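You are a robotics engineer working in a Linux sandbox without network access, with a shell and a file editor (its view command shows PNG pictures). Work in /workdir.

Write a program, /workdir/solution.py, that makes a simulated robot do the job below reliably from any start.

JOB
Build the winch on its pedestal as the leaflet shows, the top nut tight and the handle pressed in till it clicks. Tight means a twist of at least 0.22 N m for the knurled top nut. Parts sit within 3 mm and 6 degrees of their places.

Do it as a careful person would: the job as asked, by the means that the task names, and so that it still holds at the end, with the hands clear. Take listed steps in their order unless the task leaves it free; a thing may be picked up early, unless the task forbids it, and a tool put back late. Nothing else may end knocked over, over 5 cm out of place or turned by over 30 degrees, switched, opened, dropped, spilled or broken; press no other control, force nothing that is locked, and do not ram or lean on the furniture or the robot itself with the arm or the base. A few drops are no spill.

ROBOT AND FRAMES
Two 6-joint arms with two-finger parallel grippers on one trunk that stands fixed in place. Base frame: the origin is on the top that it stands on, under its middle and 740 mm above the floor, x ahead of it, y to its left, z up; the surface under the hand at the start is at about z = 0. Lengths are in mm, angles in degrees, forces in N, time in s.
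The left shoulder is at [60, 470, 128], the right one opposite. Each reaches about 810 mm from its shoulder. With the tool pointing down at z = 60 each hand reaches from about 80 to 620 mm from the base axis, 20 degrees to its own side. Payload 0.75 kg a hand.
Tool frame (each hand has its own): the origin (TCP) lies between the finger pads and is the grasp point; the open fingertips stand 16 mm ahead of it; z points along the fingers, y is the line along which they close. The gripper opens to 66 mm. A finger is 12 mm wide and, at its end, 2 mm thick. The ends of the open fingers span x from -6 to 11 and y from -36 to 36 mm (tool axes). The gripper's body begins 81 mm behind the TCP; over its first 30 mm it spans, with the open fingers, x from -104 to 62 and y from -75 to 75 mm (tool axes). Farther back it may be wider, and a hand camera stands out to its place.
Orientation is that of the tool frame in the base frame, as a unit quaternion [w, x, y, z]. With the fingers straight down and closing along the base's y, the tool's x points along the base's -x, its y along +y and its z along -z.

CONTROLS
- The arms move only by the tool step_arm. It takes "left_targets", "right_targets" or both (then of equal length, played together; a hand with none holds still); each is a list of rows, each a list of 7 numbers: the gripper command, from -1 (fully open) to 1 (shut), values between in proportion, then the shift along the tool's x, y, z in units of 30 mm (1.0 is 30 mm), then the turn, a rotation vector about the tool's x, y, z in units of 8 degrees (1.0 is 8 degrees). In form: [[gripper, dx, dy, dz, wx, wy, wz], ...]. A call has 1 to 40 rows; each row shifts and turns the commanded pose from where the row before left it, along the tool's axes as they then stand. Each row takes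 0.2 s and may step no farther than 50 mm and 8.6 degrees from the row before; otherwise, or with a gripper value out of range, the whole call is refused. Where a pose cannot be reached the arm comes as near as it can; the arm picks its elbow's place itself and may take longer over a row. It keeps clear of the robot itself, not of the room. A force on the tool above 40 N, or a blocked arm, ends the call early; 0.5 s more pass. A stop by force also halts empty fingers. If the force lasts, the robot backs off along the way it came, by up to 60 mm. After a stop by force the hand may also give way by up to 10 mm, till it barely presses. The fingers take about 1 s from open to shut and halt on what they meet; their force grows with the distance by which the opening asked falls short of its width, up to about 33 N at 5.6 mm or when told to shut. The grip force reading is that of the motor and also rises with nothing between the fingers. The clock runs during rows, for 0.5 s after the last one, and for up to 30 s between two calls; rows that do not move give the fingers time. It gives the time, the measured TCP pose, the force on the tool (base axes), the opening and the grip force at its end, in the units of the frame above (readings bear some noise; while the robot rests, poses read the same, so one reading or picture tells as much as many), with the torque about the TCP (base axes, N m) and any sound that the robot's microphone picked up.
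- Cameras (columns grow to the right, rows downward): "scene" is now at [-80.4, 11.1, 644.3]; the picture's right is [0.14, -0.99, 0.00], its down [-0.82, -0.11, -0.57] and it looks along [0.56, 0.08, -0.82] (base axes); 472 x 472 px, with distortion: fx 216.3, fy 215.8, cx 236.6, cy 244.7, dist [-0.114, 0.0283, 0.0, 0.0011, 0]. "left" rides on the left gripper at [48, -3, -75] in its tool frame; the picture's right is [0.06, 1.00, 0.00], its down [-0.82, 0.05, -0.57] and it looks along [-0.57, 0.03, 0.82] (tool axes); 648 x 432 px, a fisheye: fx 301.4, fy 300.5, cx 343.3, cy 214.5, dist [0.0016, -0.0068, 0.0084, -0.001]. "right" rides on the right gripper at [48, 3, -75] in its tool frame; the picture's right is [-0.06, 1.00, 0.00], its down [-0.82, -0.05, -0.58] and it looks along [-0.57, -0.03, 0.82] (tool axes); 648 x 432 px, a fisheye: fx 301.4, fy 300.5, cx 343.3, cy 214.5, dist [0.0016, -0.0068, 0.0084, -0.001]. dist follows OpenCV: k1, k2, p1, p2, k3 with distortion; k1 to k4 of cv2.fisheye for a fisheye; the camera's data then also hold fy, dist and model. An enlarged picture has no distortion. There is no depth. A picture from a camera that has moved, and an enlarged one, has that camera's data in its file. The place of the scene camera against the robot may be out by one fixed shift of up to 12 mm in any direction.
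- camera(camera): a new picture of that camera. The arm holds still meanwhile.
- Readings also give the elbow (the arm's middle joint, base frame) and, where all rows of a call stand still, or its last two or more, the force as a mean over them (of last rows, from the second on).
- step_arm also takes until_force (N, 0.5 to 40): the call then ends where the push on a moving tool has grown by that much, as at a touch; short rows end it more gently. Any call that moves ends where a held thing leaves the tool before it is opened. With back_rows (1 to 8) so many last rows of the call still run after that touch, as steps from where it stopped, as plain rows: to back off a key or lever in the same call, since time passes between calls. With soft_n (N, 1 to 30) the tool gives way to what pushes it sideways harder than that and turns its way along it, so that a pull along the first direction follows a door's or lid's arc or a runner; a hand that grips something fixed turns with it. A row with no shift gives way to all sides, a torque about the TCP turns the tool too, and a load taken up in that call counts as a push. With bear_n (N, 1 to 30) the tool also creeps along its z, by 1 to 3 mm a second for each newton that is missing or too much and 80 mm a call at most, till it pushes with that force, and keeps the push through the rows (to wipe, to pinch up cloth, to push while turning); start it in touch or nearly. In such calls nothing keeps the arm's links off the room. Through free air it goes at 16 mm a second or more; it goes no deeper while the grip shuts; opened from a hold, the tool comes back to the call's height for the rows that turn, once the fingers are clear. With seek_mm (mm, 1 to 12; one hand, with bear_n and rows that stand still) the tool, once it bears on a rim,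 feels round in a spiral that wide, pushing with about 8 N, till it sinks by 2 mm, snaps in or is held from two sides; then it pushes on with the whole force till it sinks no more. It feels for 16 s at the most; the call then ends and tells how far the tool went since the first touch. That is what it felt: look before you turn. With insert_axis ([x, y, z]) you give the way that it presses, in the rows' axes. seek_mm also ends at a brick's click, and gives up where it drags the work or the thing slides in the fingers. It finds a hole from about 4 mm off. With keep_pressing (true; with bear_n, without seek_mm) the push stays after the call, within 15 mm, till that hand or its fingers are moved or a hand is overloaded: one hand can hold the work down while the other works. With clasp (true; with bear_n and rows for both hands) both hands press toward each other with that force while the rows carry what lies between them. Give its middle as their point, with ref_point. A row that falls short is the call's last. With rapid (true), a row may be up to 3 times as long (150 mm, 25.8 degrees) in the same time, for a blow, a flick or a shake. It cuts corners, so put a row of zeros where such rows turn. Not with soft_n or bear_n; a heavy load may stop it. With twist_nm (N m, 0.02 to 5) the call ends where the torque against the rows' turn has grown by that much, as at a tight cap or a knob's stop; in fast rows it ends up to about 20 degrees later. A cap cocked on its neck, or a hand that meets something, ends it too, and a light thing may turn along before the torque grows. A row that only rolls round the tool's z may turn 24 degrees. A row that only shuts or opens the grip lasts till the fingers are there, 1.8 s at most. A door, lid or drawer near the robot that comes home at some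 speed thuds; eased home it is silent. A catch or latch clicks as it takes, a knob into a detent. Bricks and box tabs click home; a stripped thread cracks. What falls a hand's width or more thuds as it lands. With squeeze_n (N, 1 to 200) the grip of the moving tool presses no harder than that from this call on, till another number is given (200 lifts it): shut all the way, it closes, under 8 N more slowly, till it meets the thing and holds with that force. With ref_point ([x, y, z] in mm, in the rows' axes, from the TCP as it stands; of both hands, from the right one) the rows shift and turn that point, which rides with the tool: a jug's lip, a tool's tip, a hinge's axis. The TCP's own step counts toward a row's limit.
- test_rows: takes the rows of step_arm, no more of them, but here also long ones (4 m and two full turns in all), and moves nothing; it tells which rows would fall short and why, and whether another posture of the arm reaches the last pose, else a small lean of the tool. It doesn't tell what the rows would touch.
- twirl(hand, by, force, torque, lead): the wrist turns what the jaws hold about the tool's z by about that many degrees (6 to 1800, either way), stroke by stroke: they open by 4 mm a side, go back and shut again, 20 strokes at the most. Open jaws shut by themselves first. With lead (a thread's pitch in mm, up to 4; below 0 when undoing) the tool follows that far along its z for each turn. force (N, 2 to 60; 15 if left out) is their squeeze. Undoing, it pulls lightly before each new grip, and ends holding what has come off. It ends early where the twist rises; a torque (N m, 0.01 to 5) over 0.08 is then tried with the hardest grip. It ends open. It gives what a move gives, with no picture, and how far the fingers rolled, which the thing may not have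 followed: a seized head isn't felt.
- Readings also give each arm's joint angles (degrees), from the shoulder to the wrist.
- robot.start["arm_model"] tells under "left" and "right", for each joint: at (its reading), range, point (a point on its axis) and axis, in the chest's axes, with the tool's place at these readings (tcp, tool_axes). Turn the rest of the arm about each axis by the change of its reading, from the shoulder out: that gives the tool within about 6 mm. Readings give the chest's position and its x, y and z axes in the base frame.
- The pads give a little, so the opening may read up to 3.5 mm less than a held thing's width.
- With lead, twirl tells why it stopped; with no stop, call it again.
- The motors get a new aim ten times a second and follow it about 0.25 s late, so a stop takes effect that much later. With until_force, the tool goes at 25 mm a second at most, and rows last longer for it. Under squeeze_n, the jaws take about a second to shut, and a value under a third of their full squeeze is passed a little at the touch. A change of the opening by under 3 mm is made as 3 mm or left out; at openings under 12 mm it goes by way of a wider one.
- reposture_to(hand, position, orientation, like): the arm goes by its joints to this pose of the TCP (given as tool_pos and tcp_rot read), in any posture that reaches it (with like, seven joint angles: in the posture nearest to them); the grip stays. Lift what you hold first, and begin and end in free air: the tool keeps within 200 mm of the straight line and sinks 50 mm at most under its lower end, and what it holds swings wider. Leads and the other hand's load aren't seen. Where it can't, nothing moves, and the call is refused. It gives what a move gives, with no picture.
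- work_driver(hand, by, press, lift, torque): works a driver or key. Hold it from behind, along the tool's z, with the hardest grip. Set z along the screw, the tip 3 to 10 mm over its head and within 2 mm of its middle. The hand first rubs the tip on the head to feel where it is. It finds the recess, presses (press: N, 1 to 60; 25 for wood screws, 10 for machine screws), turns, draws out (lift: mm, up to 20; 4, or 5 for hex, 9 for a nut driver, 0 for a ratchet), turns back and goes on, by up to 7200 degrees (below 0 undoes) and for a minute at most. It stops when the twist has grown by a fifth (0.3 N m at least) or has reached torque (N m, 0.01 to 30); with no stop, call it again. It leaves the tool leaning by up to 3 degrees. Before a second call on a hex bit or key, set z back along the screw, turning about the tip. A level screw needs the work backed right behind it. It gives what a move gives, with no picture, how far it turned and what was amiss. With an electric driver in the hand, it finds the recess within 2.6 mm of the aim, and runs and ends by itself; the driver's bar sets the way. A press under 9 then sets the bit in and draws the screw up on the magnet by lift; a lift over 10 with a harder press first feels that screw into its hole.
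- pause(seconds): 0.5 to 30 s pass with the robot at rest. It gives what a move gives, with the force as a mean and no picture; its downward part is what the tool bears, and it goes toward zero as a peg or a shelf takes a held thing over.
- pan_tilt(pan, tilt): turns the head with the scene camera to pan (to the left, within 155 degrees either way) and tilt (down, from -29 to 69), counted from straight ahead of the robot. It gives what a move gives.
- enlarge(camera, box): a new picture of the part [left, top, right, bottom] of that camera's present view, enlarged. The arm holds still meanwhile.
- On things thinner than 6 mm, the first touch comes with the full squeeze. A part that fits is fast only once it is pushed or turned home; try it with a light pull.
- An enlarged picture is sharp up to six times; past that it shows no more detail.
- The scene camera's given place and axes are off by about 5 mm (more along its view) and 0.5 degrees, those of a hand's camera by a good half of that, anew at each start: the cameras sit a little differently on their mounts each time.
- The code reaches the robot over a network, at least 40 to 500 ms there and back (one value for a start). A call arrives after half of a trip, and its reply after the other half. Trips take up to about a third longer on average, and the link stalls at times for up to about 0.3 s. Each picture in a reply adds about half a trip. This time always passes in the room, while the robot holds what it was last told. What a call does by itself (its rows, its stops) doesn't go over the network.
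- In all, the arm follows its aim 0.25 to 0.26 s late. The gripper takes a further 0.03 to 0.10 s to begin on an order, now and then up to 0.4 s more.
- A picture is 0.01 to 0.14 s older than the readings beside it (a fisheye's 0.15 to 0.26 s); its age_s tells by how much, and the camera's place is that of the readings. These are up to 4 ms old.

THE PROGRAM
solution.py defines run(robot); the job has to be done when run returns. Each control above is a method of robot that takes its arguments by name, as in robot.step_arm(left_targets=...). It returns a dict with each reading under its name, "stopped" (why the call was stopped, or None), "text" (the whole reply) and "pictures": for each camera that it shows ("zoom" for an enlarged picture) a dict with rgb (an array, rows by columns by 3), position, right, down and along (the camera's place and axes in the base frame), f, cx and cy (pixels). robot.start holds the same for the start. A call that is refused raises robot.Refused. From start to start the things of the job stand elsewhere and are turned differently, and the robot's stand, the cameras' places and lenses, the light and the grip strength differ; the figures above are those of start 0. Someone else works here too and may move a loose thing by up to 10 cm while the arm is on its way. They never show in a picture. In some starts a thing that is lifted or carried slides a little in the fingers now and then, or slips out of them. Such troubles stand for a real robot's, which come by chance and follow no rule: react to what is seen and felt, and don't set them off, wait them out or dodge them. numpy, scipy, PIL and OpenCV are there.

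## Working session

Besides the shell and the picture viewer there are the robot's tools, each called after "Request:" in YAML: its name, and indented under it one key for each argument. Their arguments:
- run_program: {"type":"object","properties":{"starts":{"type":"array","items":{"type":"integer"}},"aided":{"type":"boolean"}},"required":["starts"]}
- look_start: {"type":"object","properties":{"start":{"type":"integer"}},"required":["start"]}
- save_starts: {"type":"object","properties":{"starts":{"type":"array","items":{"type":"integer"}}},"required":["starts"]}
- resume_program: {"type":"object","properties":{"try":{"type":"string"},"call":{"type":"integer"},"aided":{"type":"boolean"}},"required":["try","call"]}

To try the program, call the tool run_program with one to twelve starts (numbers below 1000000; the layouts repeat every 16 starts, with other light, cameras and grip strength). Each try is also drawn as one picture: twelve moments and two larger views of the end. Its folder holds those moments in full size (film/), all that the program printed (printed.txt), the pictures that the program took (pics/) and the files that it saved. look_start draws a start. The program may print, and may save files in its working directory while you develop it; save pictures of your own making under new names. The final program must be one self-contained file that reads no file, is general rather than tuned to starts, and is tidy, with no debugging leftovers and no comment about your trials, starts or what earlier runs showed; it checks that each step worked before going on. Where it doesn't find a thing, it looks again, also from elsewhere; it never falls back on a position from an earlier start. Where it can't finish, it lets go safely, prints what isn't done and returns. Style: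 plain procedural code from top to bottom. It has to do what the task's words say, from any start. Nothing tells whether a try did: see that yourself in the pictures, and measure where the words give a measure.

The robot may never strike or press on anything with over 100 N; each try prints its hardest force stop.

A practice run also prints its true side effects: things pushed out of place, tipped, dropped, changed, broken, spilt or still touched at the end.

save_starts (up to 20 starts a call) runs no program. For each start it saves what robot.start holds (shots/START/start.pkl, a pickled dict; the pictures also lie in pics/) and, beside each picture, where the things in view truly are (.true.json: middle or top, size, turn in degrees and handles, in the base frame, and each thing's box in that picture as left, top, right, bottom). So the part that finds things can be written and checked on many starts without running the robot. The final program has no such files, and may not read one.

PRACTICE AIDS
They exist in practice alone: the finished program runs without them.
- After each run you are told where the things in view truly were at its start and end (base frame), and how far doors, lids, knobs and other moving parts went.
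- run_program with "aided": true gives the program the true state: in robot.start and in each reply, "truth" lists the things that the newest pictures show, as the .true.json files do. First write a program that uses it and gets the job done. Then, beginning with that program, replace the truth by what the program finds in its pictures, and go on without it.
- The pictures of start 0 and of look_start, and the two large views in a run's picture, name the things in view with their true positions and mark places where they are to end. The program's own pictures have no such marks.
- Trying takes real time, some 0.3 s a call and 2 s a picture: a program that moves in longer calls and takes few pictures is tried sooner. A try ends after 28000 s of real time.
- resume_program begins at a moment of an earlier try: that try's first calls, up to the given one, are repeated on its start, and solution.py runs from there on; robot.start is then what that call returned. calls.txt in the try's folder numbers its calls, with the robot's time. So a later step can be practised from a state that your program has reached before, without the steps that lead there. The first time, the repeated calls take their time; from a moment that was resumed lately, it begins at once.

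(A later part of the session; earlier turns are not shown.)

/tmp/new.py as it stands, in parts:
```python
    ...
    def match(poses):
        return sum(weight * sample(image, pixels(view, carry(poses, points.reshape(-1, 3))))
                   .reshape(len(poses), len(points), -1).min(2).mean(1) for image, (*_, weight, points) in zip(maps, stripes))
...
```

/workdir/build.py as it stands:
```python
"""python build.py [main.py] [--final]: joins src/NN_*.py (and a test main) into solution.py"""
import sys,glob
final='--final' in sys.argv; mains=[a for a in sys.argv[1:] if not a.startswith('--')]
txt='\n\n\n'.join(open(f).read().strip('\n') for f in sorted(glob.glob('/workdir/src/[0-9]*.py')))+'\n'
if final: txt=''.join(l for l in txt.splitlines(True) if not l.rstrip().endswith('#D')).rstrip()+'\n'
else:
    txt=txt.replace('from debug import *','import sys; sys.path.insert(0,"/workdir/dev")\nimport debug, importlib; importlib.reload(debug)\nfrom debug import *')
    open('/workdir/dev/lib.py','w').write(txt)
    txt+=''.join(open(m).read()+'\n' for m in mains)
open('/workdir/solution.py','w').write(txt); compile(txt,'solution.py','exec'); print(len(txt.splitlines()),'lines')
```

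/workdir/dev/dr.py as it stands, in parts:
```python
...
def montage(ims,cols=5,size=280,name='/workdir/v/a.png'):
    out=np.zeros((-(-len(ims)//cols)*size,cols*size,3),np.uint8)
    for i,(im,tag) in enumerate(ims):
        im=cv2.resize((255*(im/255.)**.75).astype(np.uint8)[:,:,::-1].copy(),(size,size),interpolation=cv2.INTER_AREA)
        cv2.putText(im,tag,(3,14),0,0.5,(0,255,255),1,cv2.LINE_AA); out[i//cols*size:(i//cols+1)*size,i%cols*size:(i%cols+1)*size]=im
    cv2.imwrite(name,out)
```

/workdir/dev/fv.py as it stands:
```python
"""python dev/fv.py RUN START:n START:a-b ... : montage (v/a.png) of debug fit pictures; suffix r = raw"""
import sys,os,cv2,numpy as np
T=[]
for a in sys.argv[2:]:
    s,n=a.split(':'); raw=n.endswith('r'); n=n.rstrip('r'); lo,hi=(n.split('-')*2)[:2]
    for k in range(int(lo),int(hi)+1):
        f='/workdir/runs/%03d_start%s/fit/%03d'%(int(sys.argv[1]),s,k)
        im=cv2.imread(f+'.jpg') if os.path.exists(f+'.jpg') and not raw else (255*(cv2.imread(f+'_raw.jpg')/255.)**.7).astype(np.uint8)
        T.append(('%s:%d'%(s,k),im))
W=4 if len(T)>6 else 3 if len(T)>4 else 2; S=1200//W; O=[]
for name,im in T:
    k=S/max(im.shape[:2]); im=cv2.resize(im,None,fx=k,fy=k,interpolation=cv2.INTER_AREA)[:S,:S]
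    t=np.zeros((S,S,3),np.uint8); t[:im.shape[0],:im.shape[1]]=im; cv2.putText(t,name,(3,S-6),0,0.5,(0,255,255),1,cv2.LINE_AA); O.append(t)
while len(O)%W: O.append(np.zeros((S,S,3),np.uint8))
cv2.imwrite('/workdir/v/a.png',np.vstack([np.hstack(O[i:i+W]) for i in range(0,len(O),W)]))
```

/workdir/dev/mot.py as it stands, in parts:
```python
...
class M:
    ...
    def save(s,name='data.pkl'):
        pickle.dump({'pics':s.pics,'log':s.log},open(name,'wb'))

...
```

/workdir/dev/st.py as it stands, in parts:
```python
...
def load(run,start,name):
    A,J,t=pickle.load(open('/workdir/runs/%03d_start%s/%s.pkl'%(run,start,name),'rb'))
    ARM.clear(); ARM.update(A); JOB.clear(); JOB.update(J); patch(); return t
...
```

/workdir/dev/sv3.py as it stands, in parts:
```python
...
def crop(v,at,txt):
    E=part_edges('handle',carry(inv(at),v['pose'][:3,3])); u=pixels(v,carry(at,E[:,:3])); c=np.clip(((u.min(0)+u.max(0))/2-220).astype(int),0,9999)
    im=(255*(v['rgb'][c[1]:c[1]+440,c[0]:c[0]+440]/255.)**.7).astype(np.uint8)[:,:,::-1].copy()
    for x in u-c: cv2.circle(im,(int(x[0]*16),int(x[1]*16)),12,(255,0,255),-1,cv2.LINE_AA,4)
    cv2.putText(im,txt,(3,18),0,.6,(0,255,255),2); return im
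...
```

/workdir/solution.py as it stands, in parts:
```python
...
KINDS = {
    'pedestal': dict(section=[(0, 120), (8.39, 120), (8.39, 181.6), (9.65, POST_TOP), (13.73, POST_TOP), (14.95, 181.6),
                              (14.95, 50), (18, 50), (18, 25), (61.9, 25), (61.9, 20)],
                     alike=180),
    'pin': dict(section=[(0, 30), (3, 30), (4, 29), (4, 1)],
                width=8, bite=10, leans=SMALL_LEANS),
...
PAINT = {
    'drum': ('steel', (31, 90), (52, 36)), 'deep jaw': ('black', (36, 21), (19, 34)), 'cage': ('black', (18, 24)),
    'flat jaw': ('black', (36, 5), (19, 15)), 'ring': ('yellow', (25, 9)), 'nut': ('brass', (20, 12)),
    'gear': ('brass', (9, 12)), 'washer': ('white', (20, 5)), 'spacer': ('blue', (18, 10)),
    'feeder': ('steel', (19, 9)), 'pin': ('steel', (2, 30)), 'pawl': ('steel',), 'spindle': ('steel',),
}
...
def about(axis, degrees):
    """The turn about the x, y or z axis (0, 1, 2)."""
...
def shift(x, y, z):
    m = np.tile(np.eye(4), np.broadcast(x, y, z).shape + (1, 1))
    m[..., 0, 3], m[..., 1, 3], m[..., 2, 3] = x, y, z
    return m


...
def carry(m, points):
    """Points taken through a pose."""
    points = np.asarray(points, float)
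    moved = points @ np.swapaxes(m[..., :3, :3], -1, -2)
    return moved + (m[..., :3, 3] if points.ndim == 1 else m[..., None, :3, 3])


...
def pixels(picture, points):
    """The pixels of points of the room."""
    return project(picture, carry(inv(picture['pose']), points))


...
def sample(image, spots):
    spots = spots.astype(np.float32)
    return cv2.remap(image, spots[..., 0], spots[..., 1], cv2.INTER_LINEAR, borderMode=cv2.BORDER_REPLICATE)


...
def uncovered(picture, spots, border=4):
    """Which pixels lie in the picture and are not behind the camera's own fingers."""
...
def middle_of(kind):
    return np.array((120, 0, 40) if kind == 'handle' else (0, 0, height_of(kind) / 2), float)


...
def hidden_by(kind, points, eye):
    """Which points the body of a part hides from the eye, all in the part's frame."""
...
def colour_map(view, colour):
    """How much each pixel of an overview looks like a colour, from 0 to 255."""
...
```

View /workdir/v/a.png

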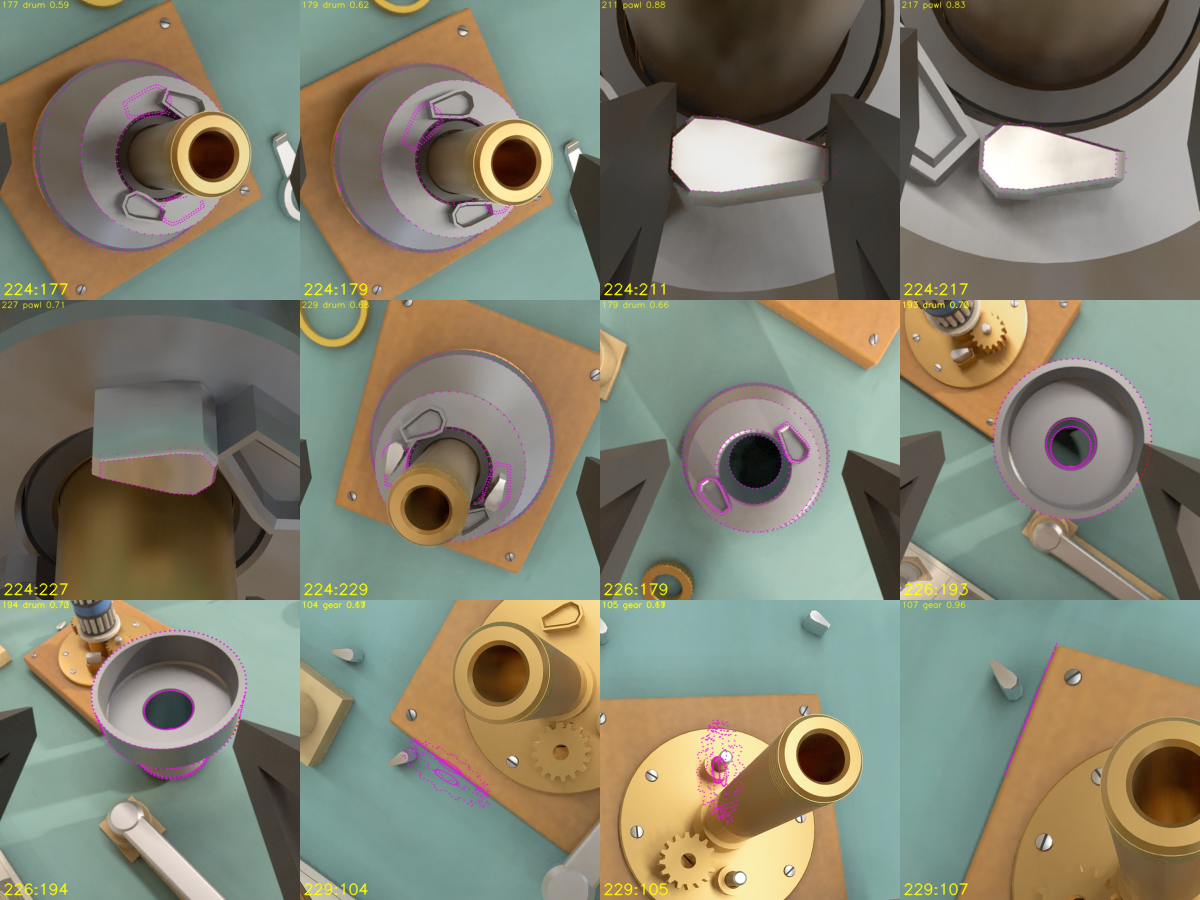

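```bash
cd /workdir
sed -n '/^def measure/,$p' src/40_vision.py; grep -n "^def " src/40_vision.py src/60_parts.py src/65_survey.py | cut -c1-110 | tr '\n' ';'; sed -n '/^def refined/,/^def [a-z_]*(.*):$/p' src/6*.py | head -40
```

```text
src/40_vision.py:3:def given_pose(picture):;src/40_vision.py:10:def project(picture, points):;src/40_vision.py:29:def pixels(picture, points):;src/40_vision.py:34:def snap(camera, points=None, margin=10):;src/40_vision.py:56:def sample(image, spots):;src/40_vision.py:61:def tones(picture):;src/40_vision.py:70:def grain(picture):;src/40_vision.py:81:def circle(radius, z, centre=(0, 0), count=40):;src/40_vision.py:87:def segment(a, b, count=8):;src/40_vision.py:92:def polygon(corners, z, spacing=1.5):;src/40_vision.py:97:def flanks(low, high, eye, count=10):;src/40_vision.py:106:def behind(points, eye, radius, low, high, centre=(0, 0)):;src/40_vision.py:117:def edge_pixels(picture, seen, edges):;src/40_vision.py:125:def uncovered(picture, spots, border=4):;src/40_vision.py:135:def nearest_edges(picture, spots, normals, reach):;src/40_vision.py:149:def fit_edges(pictures, edges_from, seen_in, x, spread, reaches=(10, 6, 4, 3), prior=None;src/40_vision.py:183:def ridges_of(picture, shrink):;src/40_vision.py:198:def match_map(picture, seen, edges, reach):;src/40_vision.py:212:def match_poses(picture, seen, edges, cell):;src/40_vision.py:221:def slide_to_match(picture, guesses, edges, reach):;src/60_parts.py:3:def height_of(kind):;src/60_parts.py:7:def radius_of(kind):;src/60_parts.py:11:def middle_of(kind):;src/60_parts.py:15:def size_of(kind):;src/60_parts.py:19:def grip_point(kind):;src/60_parts.py:23:def like_turns(kind, step=15):;src/60_parts.py:28:def toppled(kind, at):;src/60_parts.py:32:def inverted(kind, at):;src/60_parts.py:36:def upturned(kind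):;src/60_parts.py:40:def squared(kind, at):;src/60_parts.py:46:def both_sides(half):;src/60_parts.py:50:def carry_edges(m, edges):;src/60_parts.py:54:def hidden_by(kind, points, eye):;src/60_parts.py:72:def pocket_edges(pockets, z):;src/60_parts.py:77:def part_edges(kind, eye):;src/60_parts.py:119:def visible_edges(thing, at, eye):;src/60_parts.py:130:def pose_of(thing):;src/60_parts.py:134:def part_blocks(kind, at):;src/60_parts.py:160:def part_balls(kind):;src/60_parts.py:172:def furniture_blocks(kinds):;src/60_parts.py:177:def known_blocks(without=None):;src/60_parts.py:186:def all_obstacles(without=None):;src/60_parts.py:190:def pedestal_blocks():;src/60_parts.py:200:def picture_of(h, thing, margin=12):;src/60_parts.py:211:def measure(pictures, thing, spread, search=0, variants=np.eye(4)[None], pivot=None, withi;src/60_parts.py:248:def spread_edges(picture, thing, at, spacing):;src/60_parts.py:257:def polished(pictures, thing, at, cell, spin=True):;src/60_parts.py:273:def surest(fits):;src/60_parts.py:278:def refined(pictures, thing, search, swing=180):;src/65_survey.py:3:def overview(h, point):;src/65_survey.py:21:def tour(lookouts):;src/65_survey.py:35:def colour_map(view, colour):;src/65_survey.py:49:def cropped(view, points):;src/65_survey.py:57:def outline_of(kind, grow):;src/65_survey.py:69:def pattern_of(kind, lying):;src/65_survey.py:98:def grounded(kind, poses):;src/65_survey.py:104:def ways_to_rest(kind, lying):;src/65_survey.py:114:def colour_match(views, pattern, poses):;src/65_survey.py:130:def likely_poses(view, others, kind, lying, count):;src/65_survey.py:161:def free_pixels(view, blocks):;src/65_survey.py:174:def strange_pixels(view):;src/65_survey.py:180:def missing(kind):;src/65_survey.py:186:def sightings_of(views, kind):;src/65_survey.py:212:def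 times_absent(kind, point):;src/65_survey.py:218:def recognise(views, least):;src/65_survey.py:240:def strange_blocks(views):;src/65_survey.py:250:def unsurveyed(height, far):;src/65_survey.py:255:def survey():;def refined(pictures, thing, search, swing=180):
    """The pose of a resting part that may be so far (search) and so much turned (swing) from how it is thought to be,
    and the share of its edges met."""
    swing = min(KINDS[thing['kind']].get('alike', 0) / 2, swing)
    spread = [search, search, 3, 0.01, 0.01, 8 if swing else 0.01]
    variants = about(2, np.linspace(-swing, swing, 1 + 2 * int(swing / 3)))
    if thing['kind'] == 'handle' and thing['state'] == 'built':
        variants, spread = about(2, np.arange(-swing, swing + 0.1, 0.7)), [3, 3, 3, 2, 2, 2]
    elif thing['kind'] == 'handle' or lean_of(thing['pose']) > 3:
        variants, spread = about(2, [0]), [search, search, search if thing['kind'] == 'handle' else 2, 4, 4, 4]
    fits = [measure(pictures, thing, spread, search, variants)]
    for cell in np.geomspace(7, 2, 8) if thing['kind'] == 'handle' and search > 6 else ():
        guess = polished(pictures, thing, thing['pose'], cell)[0]
        fits.append(measure(pictures, thing, spread, 1, inv(thing['pose']) @ guess[None]))
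    return surest(fits)
# ---------------------------------------------------------------- surveying the top

def overview(h, point):
```

```bash
cd /workdir; sed -n '1,45p;119,128p;211,277p' src/60_parts.py; sed -n '61,69p;117,228p' src/40_vision.py; sed -n '35,47p' src/65_survey.py
```

```text
# ---------------------------------------------------------------- the parts' shapes

def height_of(kind):
    return max(z for _, z in KINDS[kind]['section'])


def radius_of(kind):
    return max(r for r, _ in KINDS[kind]['section'])


def middle_of(kind):
    return np.array((120, 0, 40) if kind == 'handle' else (0, 0, height_of(kind) / 2), float)


def size_of(kind):
    return 75 if kind == 'handle' else np.hypot(radius_of(kind), height_of(kind) / 2)


def grip_point(kind):
    return np.array((BALANCE, 0, 21 + 0.08 * BALANCE) if kind == 'handle' else (0, 0, height_of(kind)), float)


def like_turns(kind, step=15):
    """The turns after which a part looks the same."""
    return np.arange(0, 360, KINDS[kind].get('alike') or step)


def toppled(kind, at):
    return kind != 'handle' and lean_of(at) > 45


def inverted(kind, at):
    return kind in ('deep jaw', 'flat jaw', 'feeder') and lean_of(at) > 120


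def upturned(kind):
    return shift(0, 0, height_of(kind)) @ about(0, 180)


def squared(kind, at):
    """A part's pose, turned about its middle till its axis is upright or level, whichever is nearer."""
    hinge = about(2, heading(at[:, 2]))[:3, 1]
    return nudged(at, np.r_[0, 0, 0, hinge * (90 * round(lean_of(at) / 90) - lean_of(at))], middle_of(kind))


def visible_edges(thing, at, eye):
    """Those edges of a thing at this pose that no other part hides; the eye is in the thing's frame."""
    edges = part_edges(thing['kind'], eye)
    for other in [JOB['base']] + JOB['things']:
        if other is not thing and other['state'] != 'lost':
            place = inv(pose_of(other)) @ at
            if len(edges) and norm(place[:2, 3]) < 200:
                edges = edges[~hidden_by(other['kind'], carry(place, edges[:, :3]), carry(place, eye))]
    return edges

def measure(pictures, thing, spread, search=0, variants=np.eye(4)[None], pivot=None, within=999):
    """A thing's pose from pictures, and the share of its edges that were met. spread is how far it may be from where
    it is thought to be, along the room's axes and about its own; search (mm) and variants of its pose widen the first
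    look. Only edges within so far of its axis count."""
    pivot = grip_point(thing['kind']) if pivot is None else pivot
    spread = np.array(spread, float)
    start = guess = pose_of(thing)

    def changed(x):
        return shift(*x[:3]) @ start @ shift(*pivot) @ pose(np.r_[0, 0, 0, x[3:]]) @ shift(*-np.array(pivot))

    def edges_from(eye, picture=None):
        edges = visible_edges(thing, start, eye)
        return edges[norm(edges[:, :2], axis=1) < within]
    guesses, slides, effects = guess @ variants, [], []
    for picture in pictures if search else ():
        view = inv(picture['pose'])
        edges = edges_from(carry(inv(guess), picture['pose'][:3, 3]))
        shown = edges[uncovered(picture, pixels(picture, carry(guess, edges[:, :3])))]
        if len(shown) < 20:
            return guess, 0
        middle = shown[:, :3].mean(0)
        index, slide = slide_to_match(picture, view @ guesses, shown if len(variants) == 1 else edges,
                                      search * picture['f'] / carry(view @ guess, middle)[2])
        start, guesses = guesses[index], guesses[index:index + 1]
        slides.append(slide)
        effects.append(slopes(lambda x: pixels(picture, carry(changed(x * spread), middle)), np.zeros(6))[1])
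    if search:
        effect = np.vstack(effects)
        start = changed(spread * np.linalg.solve(effect.T @ effect + np.eye(6), effect.T @ np.concatenate(slides)))
    x, share, count, _ = fit_edges(pictures, edges_from, lambda x, p: inv(p['pose']) @ changed(x), np.zeros(6),
                                   spread / 4, (9, 6, 4, 3, 3))
    for p in pictures: note_fit(p, inv(p['pose']) @ changed(x), edges_from, '%s %.2f' % (thing['kind'], share))  #D
    note('measure', thing['kind'], gap(guess, changed(x), pivot), share, count, sys._getframe(1).f_code.co_name)  #D
    return changed(x), share * (count >= 20)


def spread_edges(picture, thing, at, spacing):
    """A thing's pose in a camera's frame, its visible edges, about so far apart in the picture, and their weight."""
    seen = inv(picture['pose']) @ at
    edges = visible_edges(thing, at, inv(seen)[:3, 3])
    cells = np.round(project(picture, carry(seen, edges[:, :3])) / picture['scale'] / spacing)
    edges = edges[np.unique(cells @ (1, 1000), return_index=True)[1]]
    return seen, edges, len(edges) ** 0.25


def polished(pictures, thing, at, cell, spin=True):
    """A rough pose improved by ever smaller random trials, with or without a spin about the part's axis, and how well
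    it matches."""
    middle, random = shift(*middle_of(thing['kind'])), np.random.default_rng(0)
    for fine, step in itertools.product((cell, cell / 2, cell / 4), (1.2, 0.8, 0.5, 0.3)):
        x = random.normal(size=(6, 120)) * (np.arange(120) > 0) * fine * step
        turns = x[3:] * [[1], [1], [spin]] * 80 / size_of(thing['kind'])
        tries = at @ middle @ shift(*x[:3]) @ tumbled(*turns) @ inv(middle)
        matches = np.zeros(len(tries))
        for picture in pictures:
            _, edges, weight = spread_edges(picture, thing, at, 3 * fine)
            matches += weight * match_poses(picture, inv(picture['pose']) @ tries, edges, fine * picture['scale'])
        at = tries[matches.argmax()]
    return at, matches.max()


def surest(fits):
    """Of some poses, each with how well it matches, the one that matches best."""
    return max(fits, key=lambda fit: fit[1])


def tones(picture):
    """Log brightness and two colour differences, in which an edge is as strong in shade as in light."""
    if 'tones' not in picture:
        level = np.log(cv2.GaussianBlur(picture['rgb'].astype(np.float32), (0, 0), 1.0) + 4) / 2
        red, green, blue = np.moveaxis(level, 2, 0)
        picture['tones'] = np.dstack([level.mean(2), 1.5 * (red - green), green - blue])
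    return picture['tones']


def edge_pixels(picture, seen, edges):
    """Where edges lie in a picture, and their normals; seen is the thing's pose in the camera's frame."""
    spots = project(picture, carry(seen, edges[:, :3]))
    along = project(picture, carry(seen, edges[:, :3] + 0.1 * edges[:, 3:6])) - spots
    along /= norm(along, axis=1, keepdims=True) + 1e-12
    return spots, along[:, ::-1] * [-1, 1]


def uncovered(picture, spots, border=4):
    """Which pixels lie in the picture and are not behind the camera's own fingers."""
    height, width = picture['rgb'].shape[:2]
    inside = ((spots > border) & (spots < (width - border - 1, height - border - 1))).all(-1)
    if 'fingers' not in picture:
        picture['fingers'] = finger_mask(picture)
    return inside & (picture['fingers'][np.clip(spots[..., 1], 0, height - 1).astype(int),
                                        np.clip(spots[..., 0], 0, width - 1).astype(int)] == 0)


def nearest_edges(picture, spots, normals, reach):
    """How far along each normal the likeliest edge of the picture lies, and its strength."""
    steps = np.arange(-reach - 2, reach + 3.0)
    across = spots[:, None] + steps[:, None] * normals[:, None]
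    strip = sum(sample(tones(picture), across + k * normals[:, None, ::-1] * [-1, 1]) for k in (-2, 0, 2)) / 3
    slope = norm(strip[:, 2:] - strip[:, :-2], axis=2) / 2
    peaks = (slope[:, 1:-1] >= slope[:, 2:]) & (slope[:, 1:-1] > slope[:, :-2])
    score = peaks * np.sqrt(slope[:, 1:-1]) * np.exp(-(steps[2:-2] / reach) ** 2)
    rows, best = np.arange(len(spots)), score.argmax(1) + 1
    before, top, after = slope[rows, best - 1], slope[rows, best], slope[rows, best + 1]
    offset = steps[best + 1] + np.clip(0.5 * (before - after) / (before - 2 * top + after - 1e-12), -0.5, 0.5)
    return offset, top * (score.max(1) > 0)


def fit_edges(pictures, edges_from, seen_in, x, spread, reaches=(10, 6, 4, 3), prior=None):
    """Fits the numbers x so that a thing's edges lie on those of the pictures. seen_in(x, picture) is the thing's
    pose in the camera's frame, edges_from(eye, picture) its visible edges, spread how far x may be from the prior.
    Returns x, the share of the visible edges that were met, their number, and what the pictures tell about x."""
    x = np.array(x, float)
    prior = x.copy() if prior is None else prior
    stiffness = np.diag(1 / np.asarray(spread, float) ** 2)
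    for reach in reaches:
        misses, effects, firm, count = [np.zeros(0)], [np.zeros((0, len(x)))], [np.zeros(0, bool)], 0
        for picture in pictures:
            seen = seen_in(x, picture)
            edges = edges_from(inv(seen)[:3, 3], picture)
            spots, normals = edge_pixels(picture, seen, edges)
            keep = uncovered(picture, spots)
            if not keep.any():
                continue
            edges, spots, normals = edges[keep], spots[keep], normals[keep]
            offset, strength = nearest_edges(picture, spots, normals, reach)
            points = edges[:, :3]
            effect = slopes(lambda y: (project(picture, carry(seen_in(y, picture), points)) * normals).sum(1), x)[1]
            misses.append(-offset[strength > FAINTEST_EDGE])
            effects.append(effect[strength > FAINTEST_EDGE])
            firm.append((strength > sample(grain(picture), spots[None])[0])[strength > FAINTEST_EDGE])
            count += len(edges)
        miss, effect, change = np.concatenate(misses), np.vstack(effects), np.zeros(len(x))
        for scale in np.linspace(reach / 2, reach / 5, 8):
            weight = 1 / (1 + ((miss + effect @ change) / scale) ** 2) ** 2
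            told = effect.T @ (effect * weight[:, None])
            change = -np.linalg.solve(told + stiffness, effect.T @ (weight * miss) + stiffness @ (x - prior))
        x += change
    met = (abs(miss + effect @ change) < 1.2) & np.concatenate(firm)
    return x, met.sum() / max(count, 1), count, told


def ridges_of(picture, shrink):
    """How much each pixel of a shrunken picture stands out as an edge, for eight directions."""
    if shrink not in picture:
        small = cv2.resize(tones(picture), None, fx=1 / shrink, fy=1 / shrink, interpolation=cv2.INTER_AREA)
        small = cv2.GaussianBlur(small, (0, 0), 1.0)
        free = uncovered(picture, (np.dstack(np.meshgrid(*map(np.arange, small.shape[1::-1]))) + 0.5) * shrink)
        gx, gy = cv2.Sobel(small, -1, 1, 0) / 8, cv2.Sobel(small, -1, 0, 1) / 8
        picture[shrink] = []
        for a in np.arange(8) * np.pi / 8:
            ridge = norm(gx * np.float32(np.cos(a)) + gy * np.float32(np.sin(a)), axis=2)
            ridge /= ridge + 0.02
            picture[shrink].append(np.pad((ridge - cv2.GaussianBlur(ridge, (0, 0), 6)) * free, 70))
    return picture[shrink]


def match_map(picture, seen, edges, reach):
    """How well a thing's edges, at this pose in the camera's frame, match a picture when they are slid by up to reach
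    pixels: a square map of the slides, and how many pixels its cells are wide."""
    shrink = round(max(1.0, reach / 30), 1)
    ridges, r = ridges_of(picture, shrink), int(reach / shrink) + 1
    spots, normals = edge_pixels(picture, seen, edges)
    match = np.zeros((2 * r + 1, 2 * r + 1), np.float32)
    corners = np.round((spots + 0.5) / shrink - 0.5).astype(int) + 70 - r
    for (u, v), k in zip(corners, np.round(heading(normals) / 22.5).astype(int) % 8):
        if 0 <= u < ridges[k].shape[1] - 2 * r and 0 <= v < ridges[k].shape[0] - 2 * r:
            match += ridges[k][v:v + 2 * r + 1, u:u + 2 * r + 1]
    return match / max(len(edges), 1), shrink


def match_poses(picture, seen, edges, cell):
    """How well a thing's edges match a picture, blurred to cells of so many pixels, at some poses near the first."""
    shrink = round(max(1.0, cell), 1)
    spots = (project(picture, carry(seen, edges[:, :3])) + 0.5) / shrink + 69.5
    ways = np.round(heading(edge_pixels(picture, seen[0], edges)[1]) / 22.5).astype(int) % 8
    ridges = ridges_of(picture, shrink)
    return sum(sample(ridges[k], spots[:, ways == k]).sum(1) for k in set(ways)) / max(len(edges), 1)


def slide_to_match(picture, guesses, edges, reach):
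    """Of some guesses at a thing's pose in the camera's frame, the one that matches the picture best when it is
    slid by up to reach pixels. Returns its index and the slide."""
    maps, shrinks = zip(*[match_map(picture, seen, edges, reach) for seen in guesses])
    index, v, u = np.unravel_index(np.argmax(maps), np.shape(maps))
    return index, (np.array([u, v]) - len(maps[0]) // 2) * shrinks[0]


def colour_map(view, colour):
    """How much each pixel of an overview looks like a colour, from 0 to 255."""
    if colour not in view:
        level = tones(dict(view))
        mat = (view['fingers'] == 0) & (level[..., 1] < -0.08)
        usual = np.median(level[mat], 0) if mat.any() else np.zeros(3, np.float32)
        mat = np.float32(mat & (norm((level - usual)[..., 1:], axis=2) < 0.1))[..., None]
        level -= (cv2.blur(level * mat, (91, 91)) + 1e-3 * usual) / (cv2.blur(mat, (91, 91))[..., None] + 1e-3)
        for name, (mean, spread) in COLOURS.items():
            unlike = 1 - np.exp(-0.5 * (((level - np.float32(mean)) / np.float32(spread)) ** 2).sum(2))
            view[name] = np.uint8(255 * (unlike if name == 'not mat' else 1 - unlike ** 2))
    return view[colour]
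```

```bash
cd /workdir; cat > /tmp/pd.py <<'EOF'
import re,glob,pickle,numpy as np,os
NAME={'pin':'gear pin','washer':'drum washer','cage':'roller cage','ring':'stripper ring','feeder':'feeder arm','nut':'knurled top nut'}
rows=[]
for f in sorted(glob.glob('/workdir/runs/04[6-9]_*/log.txt')+glob.glob('/workdir/runs/05*/log.txt')):
    d=os.path.dirname(f); state=None
    for l in open(f):
        m=re.search(r'STATE (\w+)',l)
        if m: state=m.group(1)
        m=re.match(r'\[ *(\d+) +\d+ p(\d+)\] pin down ([a-z ]+) \[(.*?)\] \[(.*?)\] lean (\S+) share (\S+)',l)
        if not m or float(m.group(7))<0.38: continue
        n=int(m.group(2)); kind=m.group(3); mid=np.array(m.group(5).split(),float)
        try: T=[t for k in (1,2) for t in pickle.load(open(d+'/pk/%03d.pkl'%(n-k),'rb')).get('truth',[])]
        except Exception as e: continue
        if not rows: print(T[0])
        ds=[np.linalg.norm(np.array(t['middle'])-mid) for t in T if t.get('name')==NAME.get(kind,kind) and 'middle' in t]
        rows.append((d,state,n,kind,np.array(m.group(4).split(),float),mid,float(m.group(6)),float(m.group(7)),min(ds,default=999)))
pickle.dump(rows,open('/tmp/pd.pkl','wb'))
for ok in (1,0):
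    print('TRUE' if ok else 'FALSE',' '.join('%s:%.2f'%(r[3],r[7]) for r in sorted(rows,key=lambda r:(r[3],r[7])) if (r[8]<(25 if r[3]=='feeder' else 14))==ok))
EOF
python /tmp/pd.py; cat dev/rp.py | head -20; sed -n '54,71p' src/60_parts.py; nproc
```

```text
{'name': 'gear pin', 'centre': [287.0, -99.0, 15.0], 'size': [8.0, 8.0, 30.0], 'yaw': -4.0, 'tilt': 0, 'foot_top_z': [0.0, 30.0]}
TRUE 
FALSE cage:0.38 cage:0.38 cage:0.38 cage:0.38 cage:0.38 cage:0.39 cage:0.39 cage:0.39 cage:0.39 cage:0.39 cage:0.39 cage:0.39 cage:0.39 cage:0.39 cage:0.39 cage:0.39 cage:0.39 cage:0.39 cage:0.39 cage:0.40 cage:0.40 cage:0.40 cage:0.40 cage:0.40 cage:0.40 cage:0.40 cage:0.40 cage:0.41 cage:0.41 cage:0.41 cage:0.42 cage:0.42 cage:0.42 cage:0.42 cage:0.42 cage:0.42 cage:0.42 cage:0.42 cage:0.43 cage:0.43 cage:0.43 cage:0.43 cage:0.44 cage:0.44 cage:0.44 cage:0.45 cage:0.45 cage:0.45 cage:0.46 cage:0.46 cage:0.47 cage:0.47 cage:0.47 cage:0.47 cage:0.52 cage:0.52 cage:0.53 cage:0.53 cage:0.57 cage:0.57 cage:0.60 cage:0.60 cage:0.65 cage:0.68 cage:0.71 cage:0.71 cage:0.72 cage:0.74 cage:0.82 deep jaw:0.64 deep jaw:0.64 deep jaw:0.64 deep jaw:0.66 deep jaw:0.69 deep jaw:0.79 deep jaw:0.80 deep jaw:0.80 deep jaw:0.81 deep jaw:0.90 drum:0.59 drum:0.61 drum:0.63 drum:0.63 drum:0.66 drum:0.67 drum:0.69 drum:0.69 drum:0.70 drum:0.70 drum:0.73 drum:0.73 drum:0.73 drum:0.76 drum:0.78 feeder:0.42 feeder:0.44 feeder:0.53 feeder:0.54 feeder:0.55 feeder:0.56 feeder:0.57 feeder:0.57 feeder:0.57 feeder:0.57 feeder:0.58 feeder:0.59 feeder:0.59 feeder:0.59 feeder:0.60 feeder:0.61 feeder:0.62 feeder:0.62 feeder:0.63 feeder:0.65 feeder:0.66 feeder:0.67 feeder:0.67 feeder:0.68 feeder:0.69 feeder:0.69 feeder:0.69 feeder:0.69 feeder:0.70 feeder:0.71 feeder:0.71 feeder:0.72 feeder:0.75 feeder:0.75 feeder:0.77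 feeder:0.78 feeder:0.78 feeder:0.80 feeder:0.80 flat jaw:0.43 flat jaw:0.43 flat jaw:0.47 flat jaw:0.50 flat jaw:0.59 flat jaw:0.60 flat jaw:0.62 flat jaw:0.65 flat jaw:0.66 flat jaw:0.67 flat jaw:0.68 flat jaw:0.68 flat jaw:0.69 flat jaw:0.70 flat jaw:0.70 flat jaw:0.72 flat jaw:0.74 flat jaw:0.77 flat jaw:0.78 flat jaw:0.82 flat jaw:0.83 flat jaw:0.84 flat jaw:0.85 flat jaw:0.87 flat jaw:0.88 flat jaw:0.89 flat jaw:0.91 flat jaw:0.92 flat jaw:0.95 gear:0.49 gear:0.57 gear:0.58 gear:0.60 gear:0.60 gear:0.61 gear:0.61 gear:0.65 gear:0.72 gear:0.76 gear:0.79 nut:0.64 nut:0.71 nut:0.82 nut:0.85 nut:0.86 nut:0.86 pawl:0.38 pawl:0.38 pawl:0.39 pawl:0.39 pawl:0.40 pawl:0.42 pawl:0.43 pawl:0.45 pawl:0.45 pawl:0.48 pawl:0.49 pawl:0.49 pawl:0.49 pawl:0.51 pawl:0.51 pawl:0.52 pawl:0.54 pawl:0.55 pawl:0.56 pawl:0.56 pawl:0.56 pawl:0.57 pawl:0.57 pawl:0.58 pawl:0.58 pawl:0.58 pawl:0.59 pawl:0.59 pawl:0.59 pawl:0.60 pawl:0.61 pawl:0.62 pawl:0.62 pawl:0.62 pawl:0.63 pawl:0.63 pawl:0.63 pawl:0.64 pawl:0.64 pawl:0.67 pawl:0.67 pawl:0.67 pawl:0.71 pawl:0.74 pawl:0.75 pawl:0.76 pawl:0.76 pin:0.38 pin:0.39 pin:0.39 pin:0.40 pin:0.42 pin:0.58 pin:0.60 pin:0.60 pin:0.61 pin:0.61 pin:0.61 pin:0.63 pin:0.64 pin:0.65 pin:0.67 pin:0.68 pin:0.69 pin:0.70 pin:0.72 pin:0.74 pin:0.76 pin:0.76 pin:0.76 pin:0.76 pin:0.78 pin:0.78 pin:0.81 pin:0.82 pin:0.83 pin:0.85 ring:0.58 spacer:0.58 spacer:0.66 spacer:0.66 spacer:0.66 spacer:0.67 spacer:0.71 spacer:0.83 spindle:0.39 spindle:0.42 spindle:0.45 spindle:0.46 spindle:0.50 spindle:0.56 spindle:0.60 spindle:0.61 spindle:0.63 spindle:0.63 spindle:0.68 spindle:0.68 spindle:0.69 spindle:0.69 spindle:0.70 spindle:0.70 spindle:0.74 spindle:0.79 washer:0.76
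"""exec after st.py: pic(run,start,n) rebuilds the program's picture n (0-based = log's pN-1) from the saved pics"""
import json,re
def pic(run,start,n,width=None):
    d='/workdir/runs/%03d_start%s'%(run,start)
    fs=[f for f in glob.glob(d+'/pics/*.json') if not f.endswith('.true.json')]
    fs=sorted(fs,key=lambda f:(int(os.path.basename(f).split('_')[0]),f))
    raw=cv2.imread(d+'/fit/%03d_raw.jpg'%n).astype(int)
    zs=[f for f in fs if 'zoom' in f]
    best=None
    for f in zs[max(0,n-30):n+3]:
        im=cv2.imread(f.replace('.json','.png'))
        if im is not None and im.shape==raw.shape:
            e=abs(im[::8,::8].astype(int)-raw[::8,::8]).mean()
            if best is None or e<best[0]: best=e,f,im
    e,f,im=best; j=json.load(open(f))
    p=dict(j,rgb=im[:,:,::-1].copy()); p.pop('dist',None); p.pop('model',None)
    g=given_pose(p)
    opts=[]
    for h in HANDS:
        q=solve_chain(h,g@inv(ARM[h]['mount'])); opts.append((h,q))
def hidden_by(kind, points, eye):
    """Which points the body of a part hides from the eye, all in the part's frame."""
    shape = KINDS[kind]
    if 'body' not in shape:
        body = np.zeros((2000, 700), np.uint8)
        cut = shape['section'] + [(0, 0)] * (shape['section'][0][0] == 0)
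        cut += [(cut[-1][0] - 3, 0), (cut[-1][0] - 8, cut[0][1] - 4)] * (kind == 'drum')
        cv2.fillPoly(body, [np.round(np.array(cut) * 10 + (0, 10)).astype(np.int32)], 1)
        shape['body'] = cv2.erode(body, np.ones((3, 3), np.uint8))
    ray = eye - points[:, :3]
    nearby = np.geomspace(0.4, 130, 30) / norm(ray, axis=1, keepdims=True)
    crossing = (np.linspace(0.5, height_of(kind) - 0.5, 12) - points[:, 2:3]) / (ray[:, 2:] + 1e-9)
    steps = points[:, None, :3] + np.clip(np.hstack([nearby, crossing]), nearby[:, :1], 1)[..., None] * ray[:, None]
    outward = norm(steps[..., :2] * (1, 2.1 if kind == 'pawl' else 1), axis=2)
    return shape['body'][np.clip(steps[..., 2] * 10 + 10.5, 0, 1999).astype(int),
                         np.clip(outward * 10 + 0.5, 0, 699).astype(int)].any(1)


2
```

```bash
cd /workdir; sed -i "s/'middle'/'centre'/g" /tmp/pd.py; sed -i '/^for ok in/,$d' /tmp/pd.py; cat >> /tmp/pd.py <<'EOF'
for kind in sorted({r[3] for r in rows}):
    s=lambda ok:sorted(int(r[7]*100) for r in rows if r[3]==kind and (r[8]<(25 if kind=='feeder' else 14))==ok)
    t=s(1); print(kind,'TRUE',len(t),t[:7],'FALSE',[x for x in s(0) if x>44])
EOF
python /tmp/pd.py | tail -n +2; sed -n '160,171p' src/60_parts.py; sed -n '218,238p' src/65_survey.py
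```

```text
cage TRUE 9 [60, 60, 65, 68, 71, 71, 72] FALSE [45, 45, 45, 46, 46, 47, 47, 47, 47, 52, 52, 53, 53, 56, 56]
deep jaw TRUE 10 [64, 64, 64, 66, 69, 79, 80] FALSE []
drum TRUE 15 [59, 61, 63, 63, 66, 67, 69] FALSE []
feeder TRUE 1 [62] FALSE [53, 54, 55, 56, 56, 56, 56, 56, 57, 59, 59, 59, 60, 61, 62, 63, 65, 66, 67, 67, 68, 69, 69, 69, 69, 70, 71, 71, 72, 75, 75, 77, 78, 78, 80, 80]
flat jaw TRUE 29 [43, 43, 47, 50, 59, 60, 62] FALSE []
gear TRUE 5 [56, 57, 72, 76, 79] FALSE [49, 60, 60, 61, 61, 65]
nut TRUE 0 [] FALSE [64, 71, 82, 85, 86, 86]
pawl TRUE 38 [48, 49, 49, 49, 51, 51, 52] FALSE [45, 45]
pin TRUE 22 [57, 60, 60, 61, 61, 61, 64] FALSE [63, 70, 76]
ring TRUE 1 [57] FALSE []
spacer TRUE 7 [57, 66, 66, 66, 67, 71, 83] FALSE []
spindle TRUE 0 [] FALSE [45, 46, 50, 56, 60, 61, 63, 63, 68, 68, 69, 69, 70, 70, 74, 79]
washer TRUE 1 [76] FALSE []
def part_balls(kind):
    """Balls that stand for a part in the hand."""
    if kind == 'handle':
        bar = [(x, 0, 21 + 0.08 * x, 10) for x in range(20, KNOB, 12)]
        return np.array([(0, 0, 8, 8), (0, 0, 17, 15)] + bar + [(KNOB, 0, z, 15) for z in range(47, 110, 12)], float)
    if kind == 'pawl':
        return np.array([(x, y, z, 0) for x, y in both_sides(PAWL_SIDE) for z in (0, 14)], float)
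    balls = [(*point[:3], 0) for r, z in KINDS[kind]['section'] for point in circle(r, z, count=4 + int(r / 2))]
    balls += [(0, 0, z, 8) for z in range(8, height_of(kind) - 20, 12)]
    return np.array(balls + [(x, 0, 4, 5) for x in (30, 42, 53)] * (kind == 'feeder'), float)


def recognise(views, least):
    """Notes those of the missing things that some overviews show. The best seen has the first claim to its place."""
    for group in BIGGEST_FIRST:
        for view in views if any(missing(kind) for kind in group) else ():
            view['free'] = free_pixels(view, furniture_blocks(['leaflet']) if 'handle' in group else known_blocks())
            if group in BIGGEST_FIRST[-2:]:
                view['free'] &= 1 - cv2.dilate(strange_pixels(view), np.ones((int(30 * MAP_SCALE),) * 2, np.uint8))
        finds, claimed = [find for kind in group if missing(kind) for find in sightings_of(views, kind)], []
        finds = [(merit - 0.15 * times_absent(kind, at[:3, 3]), kind, at) for merit, kind, at in finds]
        for merit, kind, at in sorted(finds, key=lambda find: -find[0]):
            if merit > least and kind in FURNITURE:
                JOB['furniture'].setdefault(kind, at)
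            elif merit > least and missing(kind):
                middle = carry(at, middle_of(kind))
                if all(norm((middle - other)[:2]) > radius + 8 for other, radius in claimed):
                    note('find', kind, middle, lean_of(at), merit)  #D
                    claimed.append((middle, max(radius_of(kind), 15 * toppled(kind, at))))
                    thing = next(thing for thing in JOB['things'] if thing['kind'] == kind and thing['state'] == 'lost')
                    thing.update(pose=at, state='loose')
                    thing['merit'] = merit  #D
```

```bash
cd /workdir; python build.py >/dev/null; cp final_054.keep solution.py; cat > /tmp/pc.py <<'EOF'
exec(open('/workdir/dev/st.py').read())
rows=pickle.load(open('/tmp/pd.pkl','rb'))
def inside(kind):
    hidden_by(kind,np.zeros((1,3)),np.ones(3)*100)
    z,r=np.argwhere(KINDS[kind]['body']).T/10
    k=np.linspace(0,len(z)-1,300).astype(int); a=np.arange(300)*2.4
    return np.c_[r[k]*np.cos(a),r[k]*np.sin(a)/(2.1 if kind=='pawl' else 1),z[k]-1]
out={}
for d,state,n,kind,pt,mid,lean,share,dist in rows:
    if share<0.44 or kind in('feeder','spindle','drum','pin','pawl'): continue
    P=[pickle.load(open(d+'/pk/%03d.pkl'%(n-k),'rb')) for k in (1,2)]
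    pts=inside(kind)-middle_of(kind); best=[]
    for way in range(0,360,20):
        x=carry(shift(*mid)@about(2,way)@about(1,lean),pts); v=[]
        for p in P:
            u=pixels(p,x); ok=uncovered(p,u)
            v.append(sample(np.float32(colour_map(p,PAINT[kind][0])),u[None])[0][ok].mean()/255 if ok.any() else 0)
        best.append(v)
    b=max(best,key=sum)
    out.setdefault((kind,dist<14),[]).append('%d(%d,%d)'%(share*100,b[0]*100,b[1]*100))
for k in sorted(out): print(k,' '.join(out[k][:16]))
EOF
python /tmp/pc.py
```

```text
('cage', np.False_) 44(3,4) 46(5,4) 44(4,5) 44(4,4) 46(4,4) 47(3,5) 56(4,12) 53(4,3) 45(4,4) 56(4,3) 52(1,1) 45(21,33) 47(9,33) 47(36,24) 47(31,27) 53(32,33)
('cage', np.True_) 60(50,79) 71(50,80) 68(64,70) 65(62,73) 74(52,75) 72(68,73) 82(68,73) 71(42,40) 60(49,76)
('deep jaw', np.True_) 90(37,67) 80(64,69) 80(33,75) 64(58,67) 64(55,71) 81(63,69) 69(67,72) 64(58,68) 66(46,71) 79(57,67)
('flat jaw', np.True_) 84(72,77) 77(54,79) 82(85,71) 70(74,68) 88(56,78) 78(38,55) 62(82,72) 68(72,78) 87(74,82) 89(52,73) 85(74,71) 95(67,71) 67(80,69) 69(67,74) 68(69,73) 92(75,76)
('gear', np.False_) 49(74,62) 65(71,53) 61(51,96) 60(96,78) 60(0,0) 61(0,0)
('gear', np.True_) 57(74,58) 76(14,62) 72(64,25) 56(23,65) 79(60,43)
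('nut', False) 64(84,83) 85(49,62) 86(91,87) 82(89,66) 86(76,67) 71(87,88)
('ring', np.True_) 57(83,88)
('spacer', np.True_) 66(82,96) 83(87,94) 57(88,86) 67(59,21) 66(51,59) 66(73,78) 71(53,52)
('washer', np.True_) 76(66,66)
```

```bash
cd /workdir; grep -n -B3 "STOPPED\|heard: thud" runs/056_start228/log.txt | grep -v "measure\|stops so far\|  press\|  slide\|^--" | cut -d- -f2- | cut -c1-150 | tail -22; sed -n '238,263p' src/65_survey.py; sed -n '177,189p' src/60_parts.py
```

```text
[ 715  613 p122] closely washer 0.78 [-1.6  -2.36  2.38  0.    0.   -0.  ]


def strange_blocks(views):
    """Obstacles for the places where every overview that takes them in shows something big and unknown."""
    cells = np.array([(x, y, 0) for x in range(200, 780, 30) for y in range(-560, 700, 30)], float)
    seen = strange = 0
    for view in views:
        view['free'], spots = free_pixels(view, known_blocks()), pixels(view, cells[None])
        seen, strange = seen + sample(view['free'], spots)[0], strange + sample(strange_pixels(view), spots)[0]
    return [block(x, y, 25, 200) for x, y, _ in cells[(seen > 0) & (strange == seen)]]


def unsurveyed(height, far):
    """Obstacles for a top that has not been looked over: what lies on it, and what may stand beyond far."""
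    return [block(300, 0, 5, height, 0, 600, 800), block(far + 250, 0, 5, 280, 0, 250, 800)]


def survey():
    """Looks for the things all over the top, and again from other places while parts are missing."""
    views = []
    for lookouts, least in ROUNDS:
        if lost_things():
            views += tour(lookouts)
            recognise(views, least)
            note_views(views)  #D
    return views
def known_blocks(without=None):
    parts = [b for thing in JOB['things'] if thing is not without and thing['state'] in ('loose', 'built')
             for b in part_blocks(thing['kind'], thing['pose'])]
    bases = [block(*SHOULDER[h][:2] + ARM[h]['errors'][6:8], 112, 200) for h in HANDS]
    mast = np.array(MAST, float)
    mast[:, :2] += np.mean([ARM[h]['errors'][6:8] for h in HANDS], 0)
    return JOB['fixtures'] + furniture_blocks(FURNITURE) + parts + bases + mast.tolist()


def all_obstacles(without=None):
    return known_blocks(without) + JOB['unknown'] + JOB['feared']
```

```bash
cd /workdir; grep -i "stopped\|heard\|TEXT" runs/056_start228/log.txt | grep -v "stops so far" | cut -c1-170 | tail -8; grep "pin down" runs/056_start228/log.txt | awk '{print}' | sed 's/.*pin down cage//' | awk -F'[][]' '{split($2,a," "); if (a[1]>600 || a[2]<-380 || a[2]>560) print $2}' | sort | uniq -c | head; grep "strange" runs/056_start228/log.txt; python - <<'EOF'
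import glob,json
for f in sorted(glob.glob('/workdir/runs/056_start228/pics/*.json')):
    pass
import pickle,sys
sys.path.insert(0,'/workdir/dev')
A,J,t=pickle.load(open('/workdir/runs/056_start228/step05.pkl','rb')); print([(int(b[0]),int(b[1])) for b in J['unknown']])
EOF
python - <<'EOF'
import glob
from PIL import Image
fs=sorted(glob.glob('/workdir/runs/056_start228/film/*.png'))[4:12]
im=Image.new('RGB',(1200,440))
for k,f in enumerate(fs): im.paste(Image.open(f).crop((270,40,570,260)),(k%4*300,k//4*220))
im.save('/workdir/v/a.png'); print([f.split('/')[-1] for f in fs])
EOF
```

```text
[ 737  623 p123] STOPPED left stopped in row 3 (left hand): the force on the tool passed its limit at 41 N (the readings are from after the stop); the commanded pose is n
[1071  888 p158] STOPPED left stopped in row 4 (left hand): the force on the tool passed its limit at 40 N (the readings are from after the stop); the commanded pose is n
      1  122. -554.   12.
      1  122. -554.   32.
      1  138. -554.   12.
      1  154. -554.   12.
      1  166. -554.   12.
      1  178. -558.   12.
      1  194. -554.   12.
      1  210. -550.   12.
      1  226. -554.   12.
      1  242. -546.   12.
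[ 216  307 p85] strange 4 ['leaflet', 'rack', 'stand'] []
[(740, -380), (740, -350), (770, -380), (770, -350)]
['04_867s.png', '05_1315s.png', '06_1793s.png', '07_2718s.png', '08_3190s.png', '09_3739s.png', '10_4595s.png', '11_5161s.png']
```

View /workdir/v/a.png

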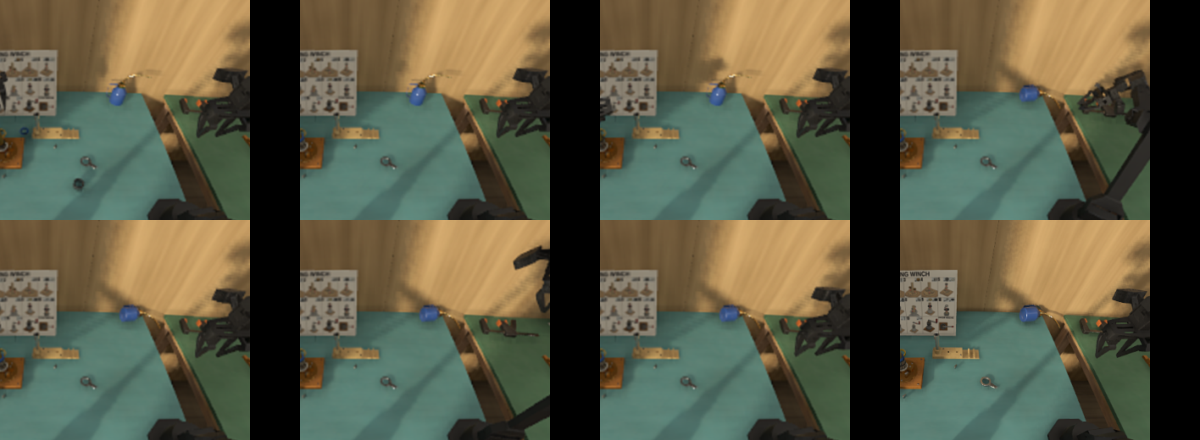

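```bash
cd /workdir; N=16 dev/lg.sh 56 228 700 745 all | cut -c1-170; grep -h -B2 -A3 "PLAN washer" runs/0{48,50,51,53,56}_*/log.txt >/dev/null; for f in runs/0{48,50,51,53,56}_*/log.txt; do grep -A14 "closely washer" $f | grep "too wide\|STOPPED\|at grip" | head -2 | sed "s|^|$(echo $f | cut -c6-17) |" | cut -c1-110; done | awk '/too wide|STOPPED/'; sed -n '/^def part_edges/,/^def visible/p' src/60_parts.py | grep -n -i "rack\|stand"; sed -n '186,211p' src/65_survey.py
```

```text
[ 700  605 p121]   press [-0.13  0.11  0.55 -0.14  0.28 -0.09] [-0.47 -0.73 -2.92] [-0.1  0.2  0.2]
[ 703  608 p121] PLAN washer [214.87  50.11   0.  ] left lean 45 score 19.8 {'seat_spin': 45.0, 'release': 2.0} 
[ 715  613 p122] measure washer [-1.6  -2.36  2.38  0.    0.   -0.  ] 0.78 180 refined
[ 715  613 p122] closely washer 0.78 [-1.6  -2.36  2.38  0.    0.   -0.  ]
[ 719  615 p123] measure washer [ 0.38  0.4  -0.08 -0.    0.    0.  ] 0.89 176 refined
[ 737  623 p123] STOPPED left stopped in row 3 (left hand): the force on the tool passed its limit at 41 N (the readings are from after the stop); the commanded pose is n
[ 737  623 p123] at grip 8 [ 0.46  0.1   3.03 -0.53  0.09 -0.08]
[ 739  624 p123] gripped washer 47.2 28.7 [ 0.46  0.6   2.91 -0.2   0.22 -0.07]
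053_start72/ [ 637  487 p114] too wide 55.4
056_start228 [ 737  623 p123] STOPPED left stopped in row 3 (left hand): the force on the tool passed its limi
def sightings_of(views, kind):
    """Where some overviews may show a thing of a kind, each with its merit: by the colours, for a part by its edges
    too, and more if a second overview agrees."""
    long, guesses, found = kind in ('handle', *FURNITURE), [], []
    for view in views:
        others = [other for other in views if other is not view and long]
        for lying in (False, True)[kind == 'spindle':1 + (kind in ('pin', 'spindle'))]:
            guesses += [(*guess, view) for guess in likely_poses(view, others, kind, lying, 1 + missing(kind))]
    if long:
        return [(match + 0.3 * (kind in FURNITURE), kind, at) for match, at, _ in guesses]
    guesses = sorted(guesses, key=lambda guess: -guess[0])[:8 + 6 * missing(kind)]
    if kind in IN_RACK and 'rack' in JOB['furniture']:
        guesses += [(0.7, JOB['furniture']['rack'] @ shift(0, y, z) @ about(0, roll), view)
                    for y, z, roll in IN_RACK[kind] for view in views]
    for match, at, view in guesses:
        points = carry(at, part_balls(kind)[:, :3])
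        if uncovered(view, pixels(view, points)).mean() > 0.7:
            at, share = refined([cropped(view, points)], dict(kind=kind, pose=at, state='loose'), 6)
            note('guess', kind, at[:3, 3], lean_of(at), match, share)  #D
            found.append(((match + share) / 2, at, view))
    agreeing = [[second for second, place, other in found if other is not view and norm((place - at)[:3, 3]) < 10]
                for _, at, view in found]
    return [(0.6 * merit + 0.4 * min(max(seconds + [merit - 0.15]), merit), kind, at)
            for (merit, at, _), seconds in zip(found, agreeing)]
```

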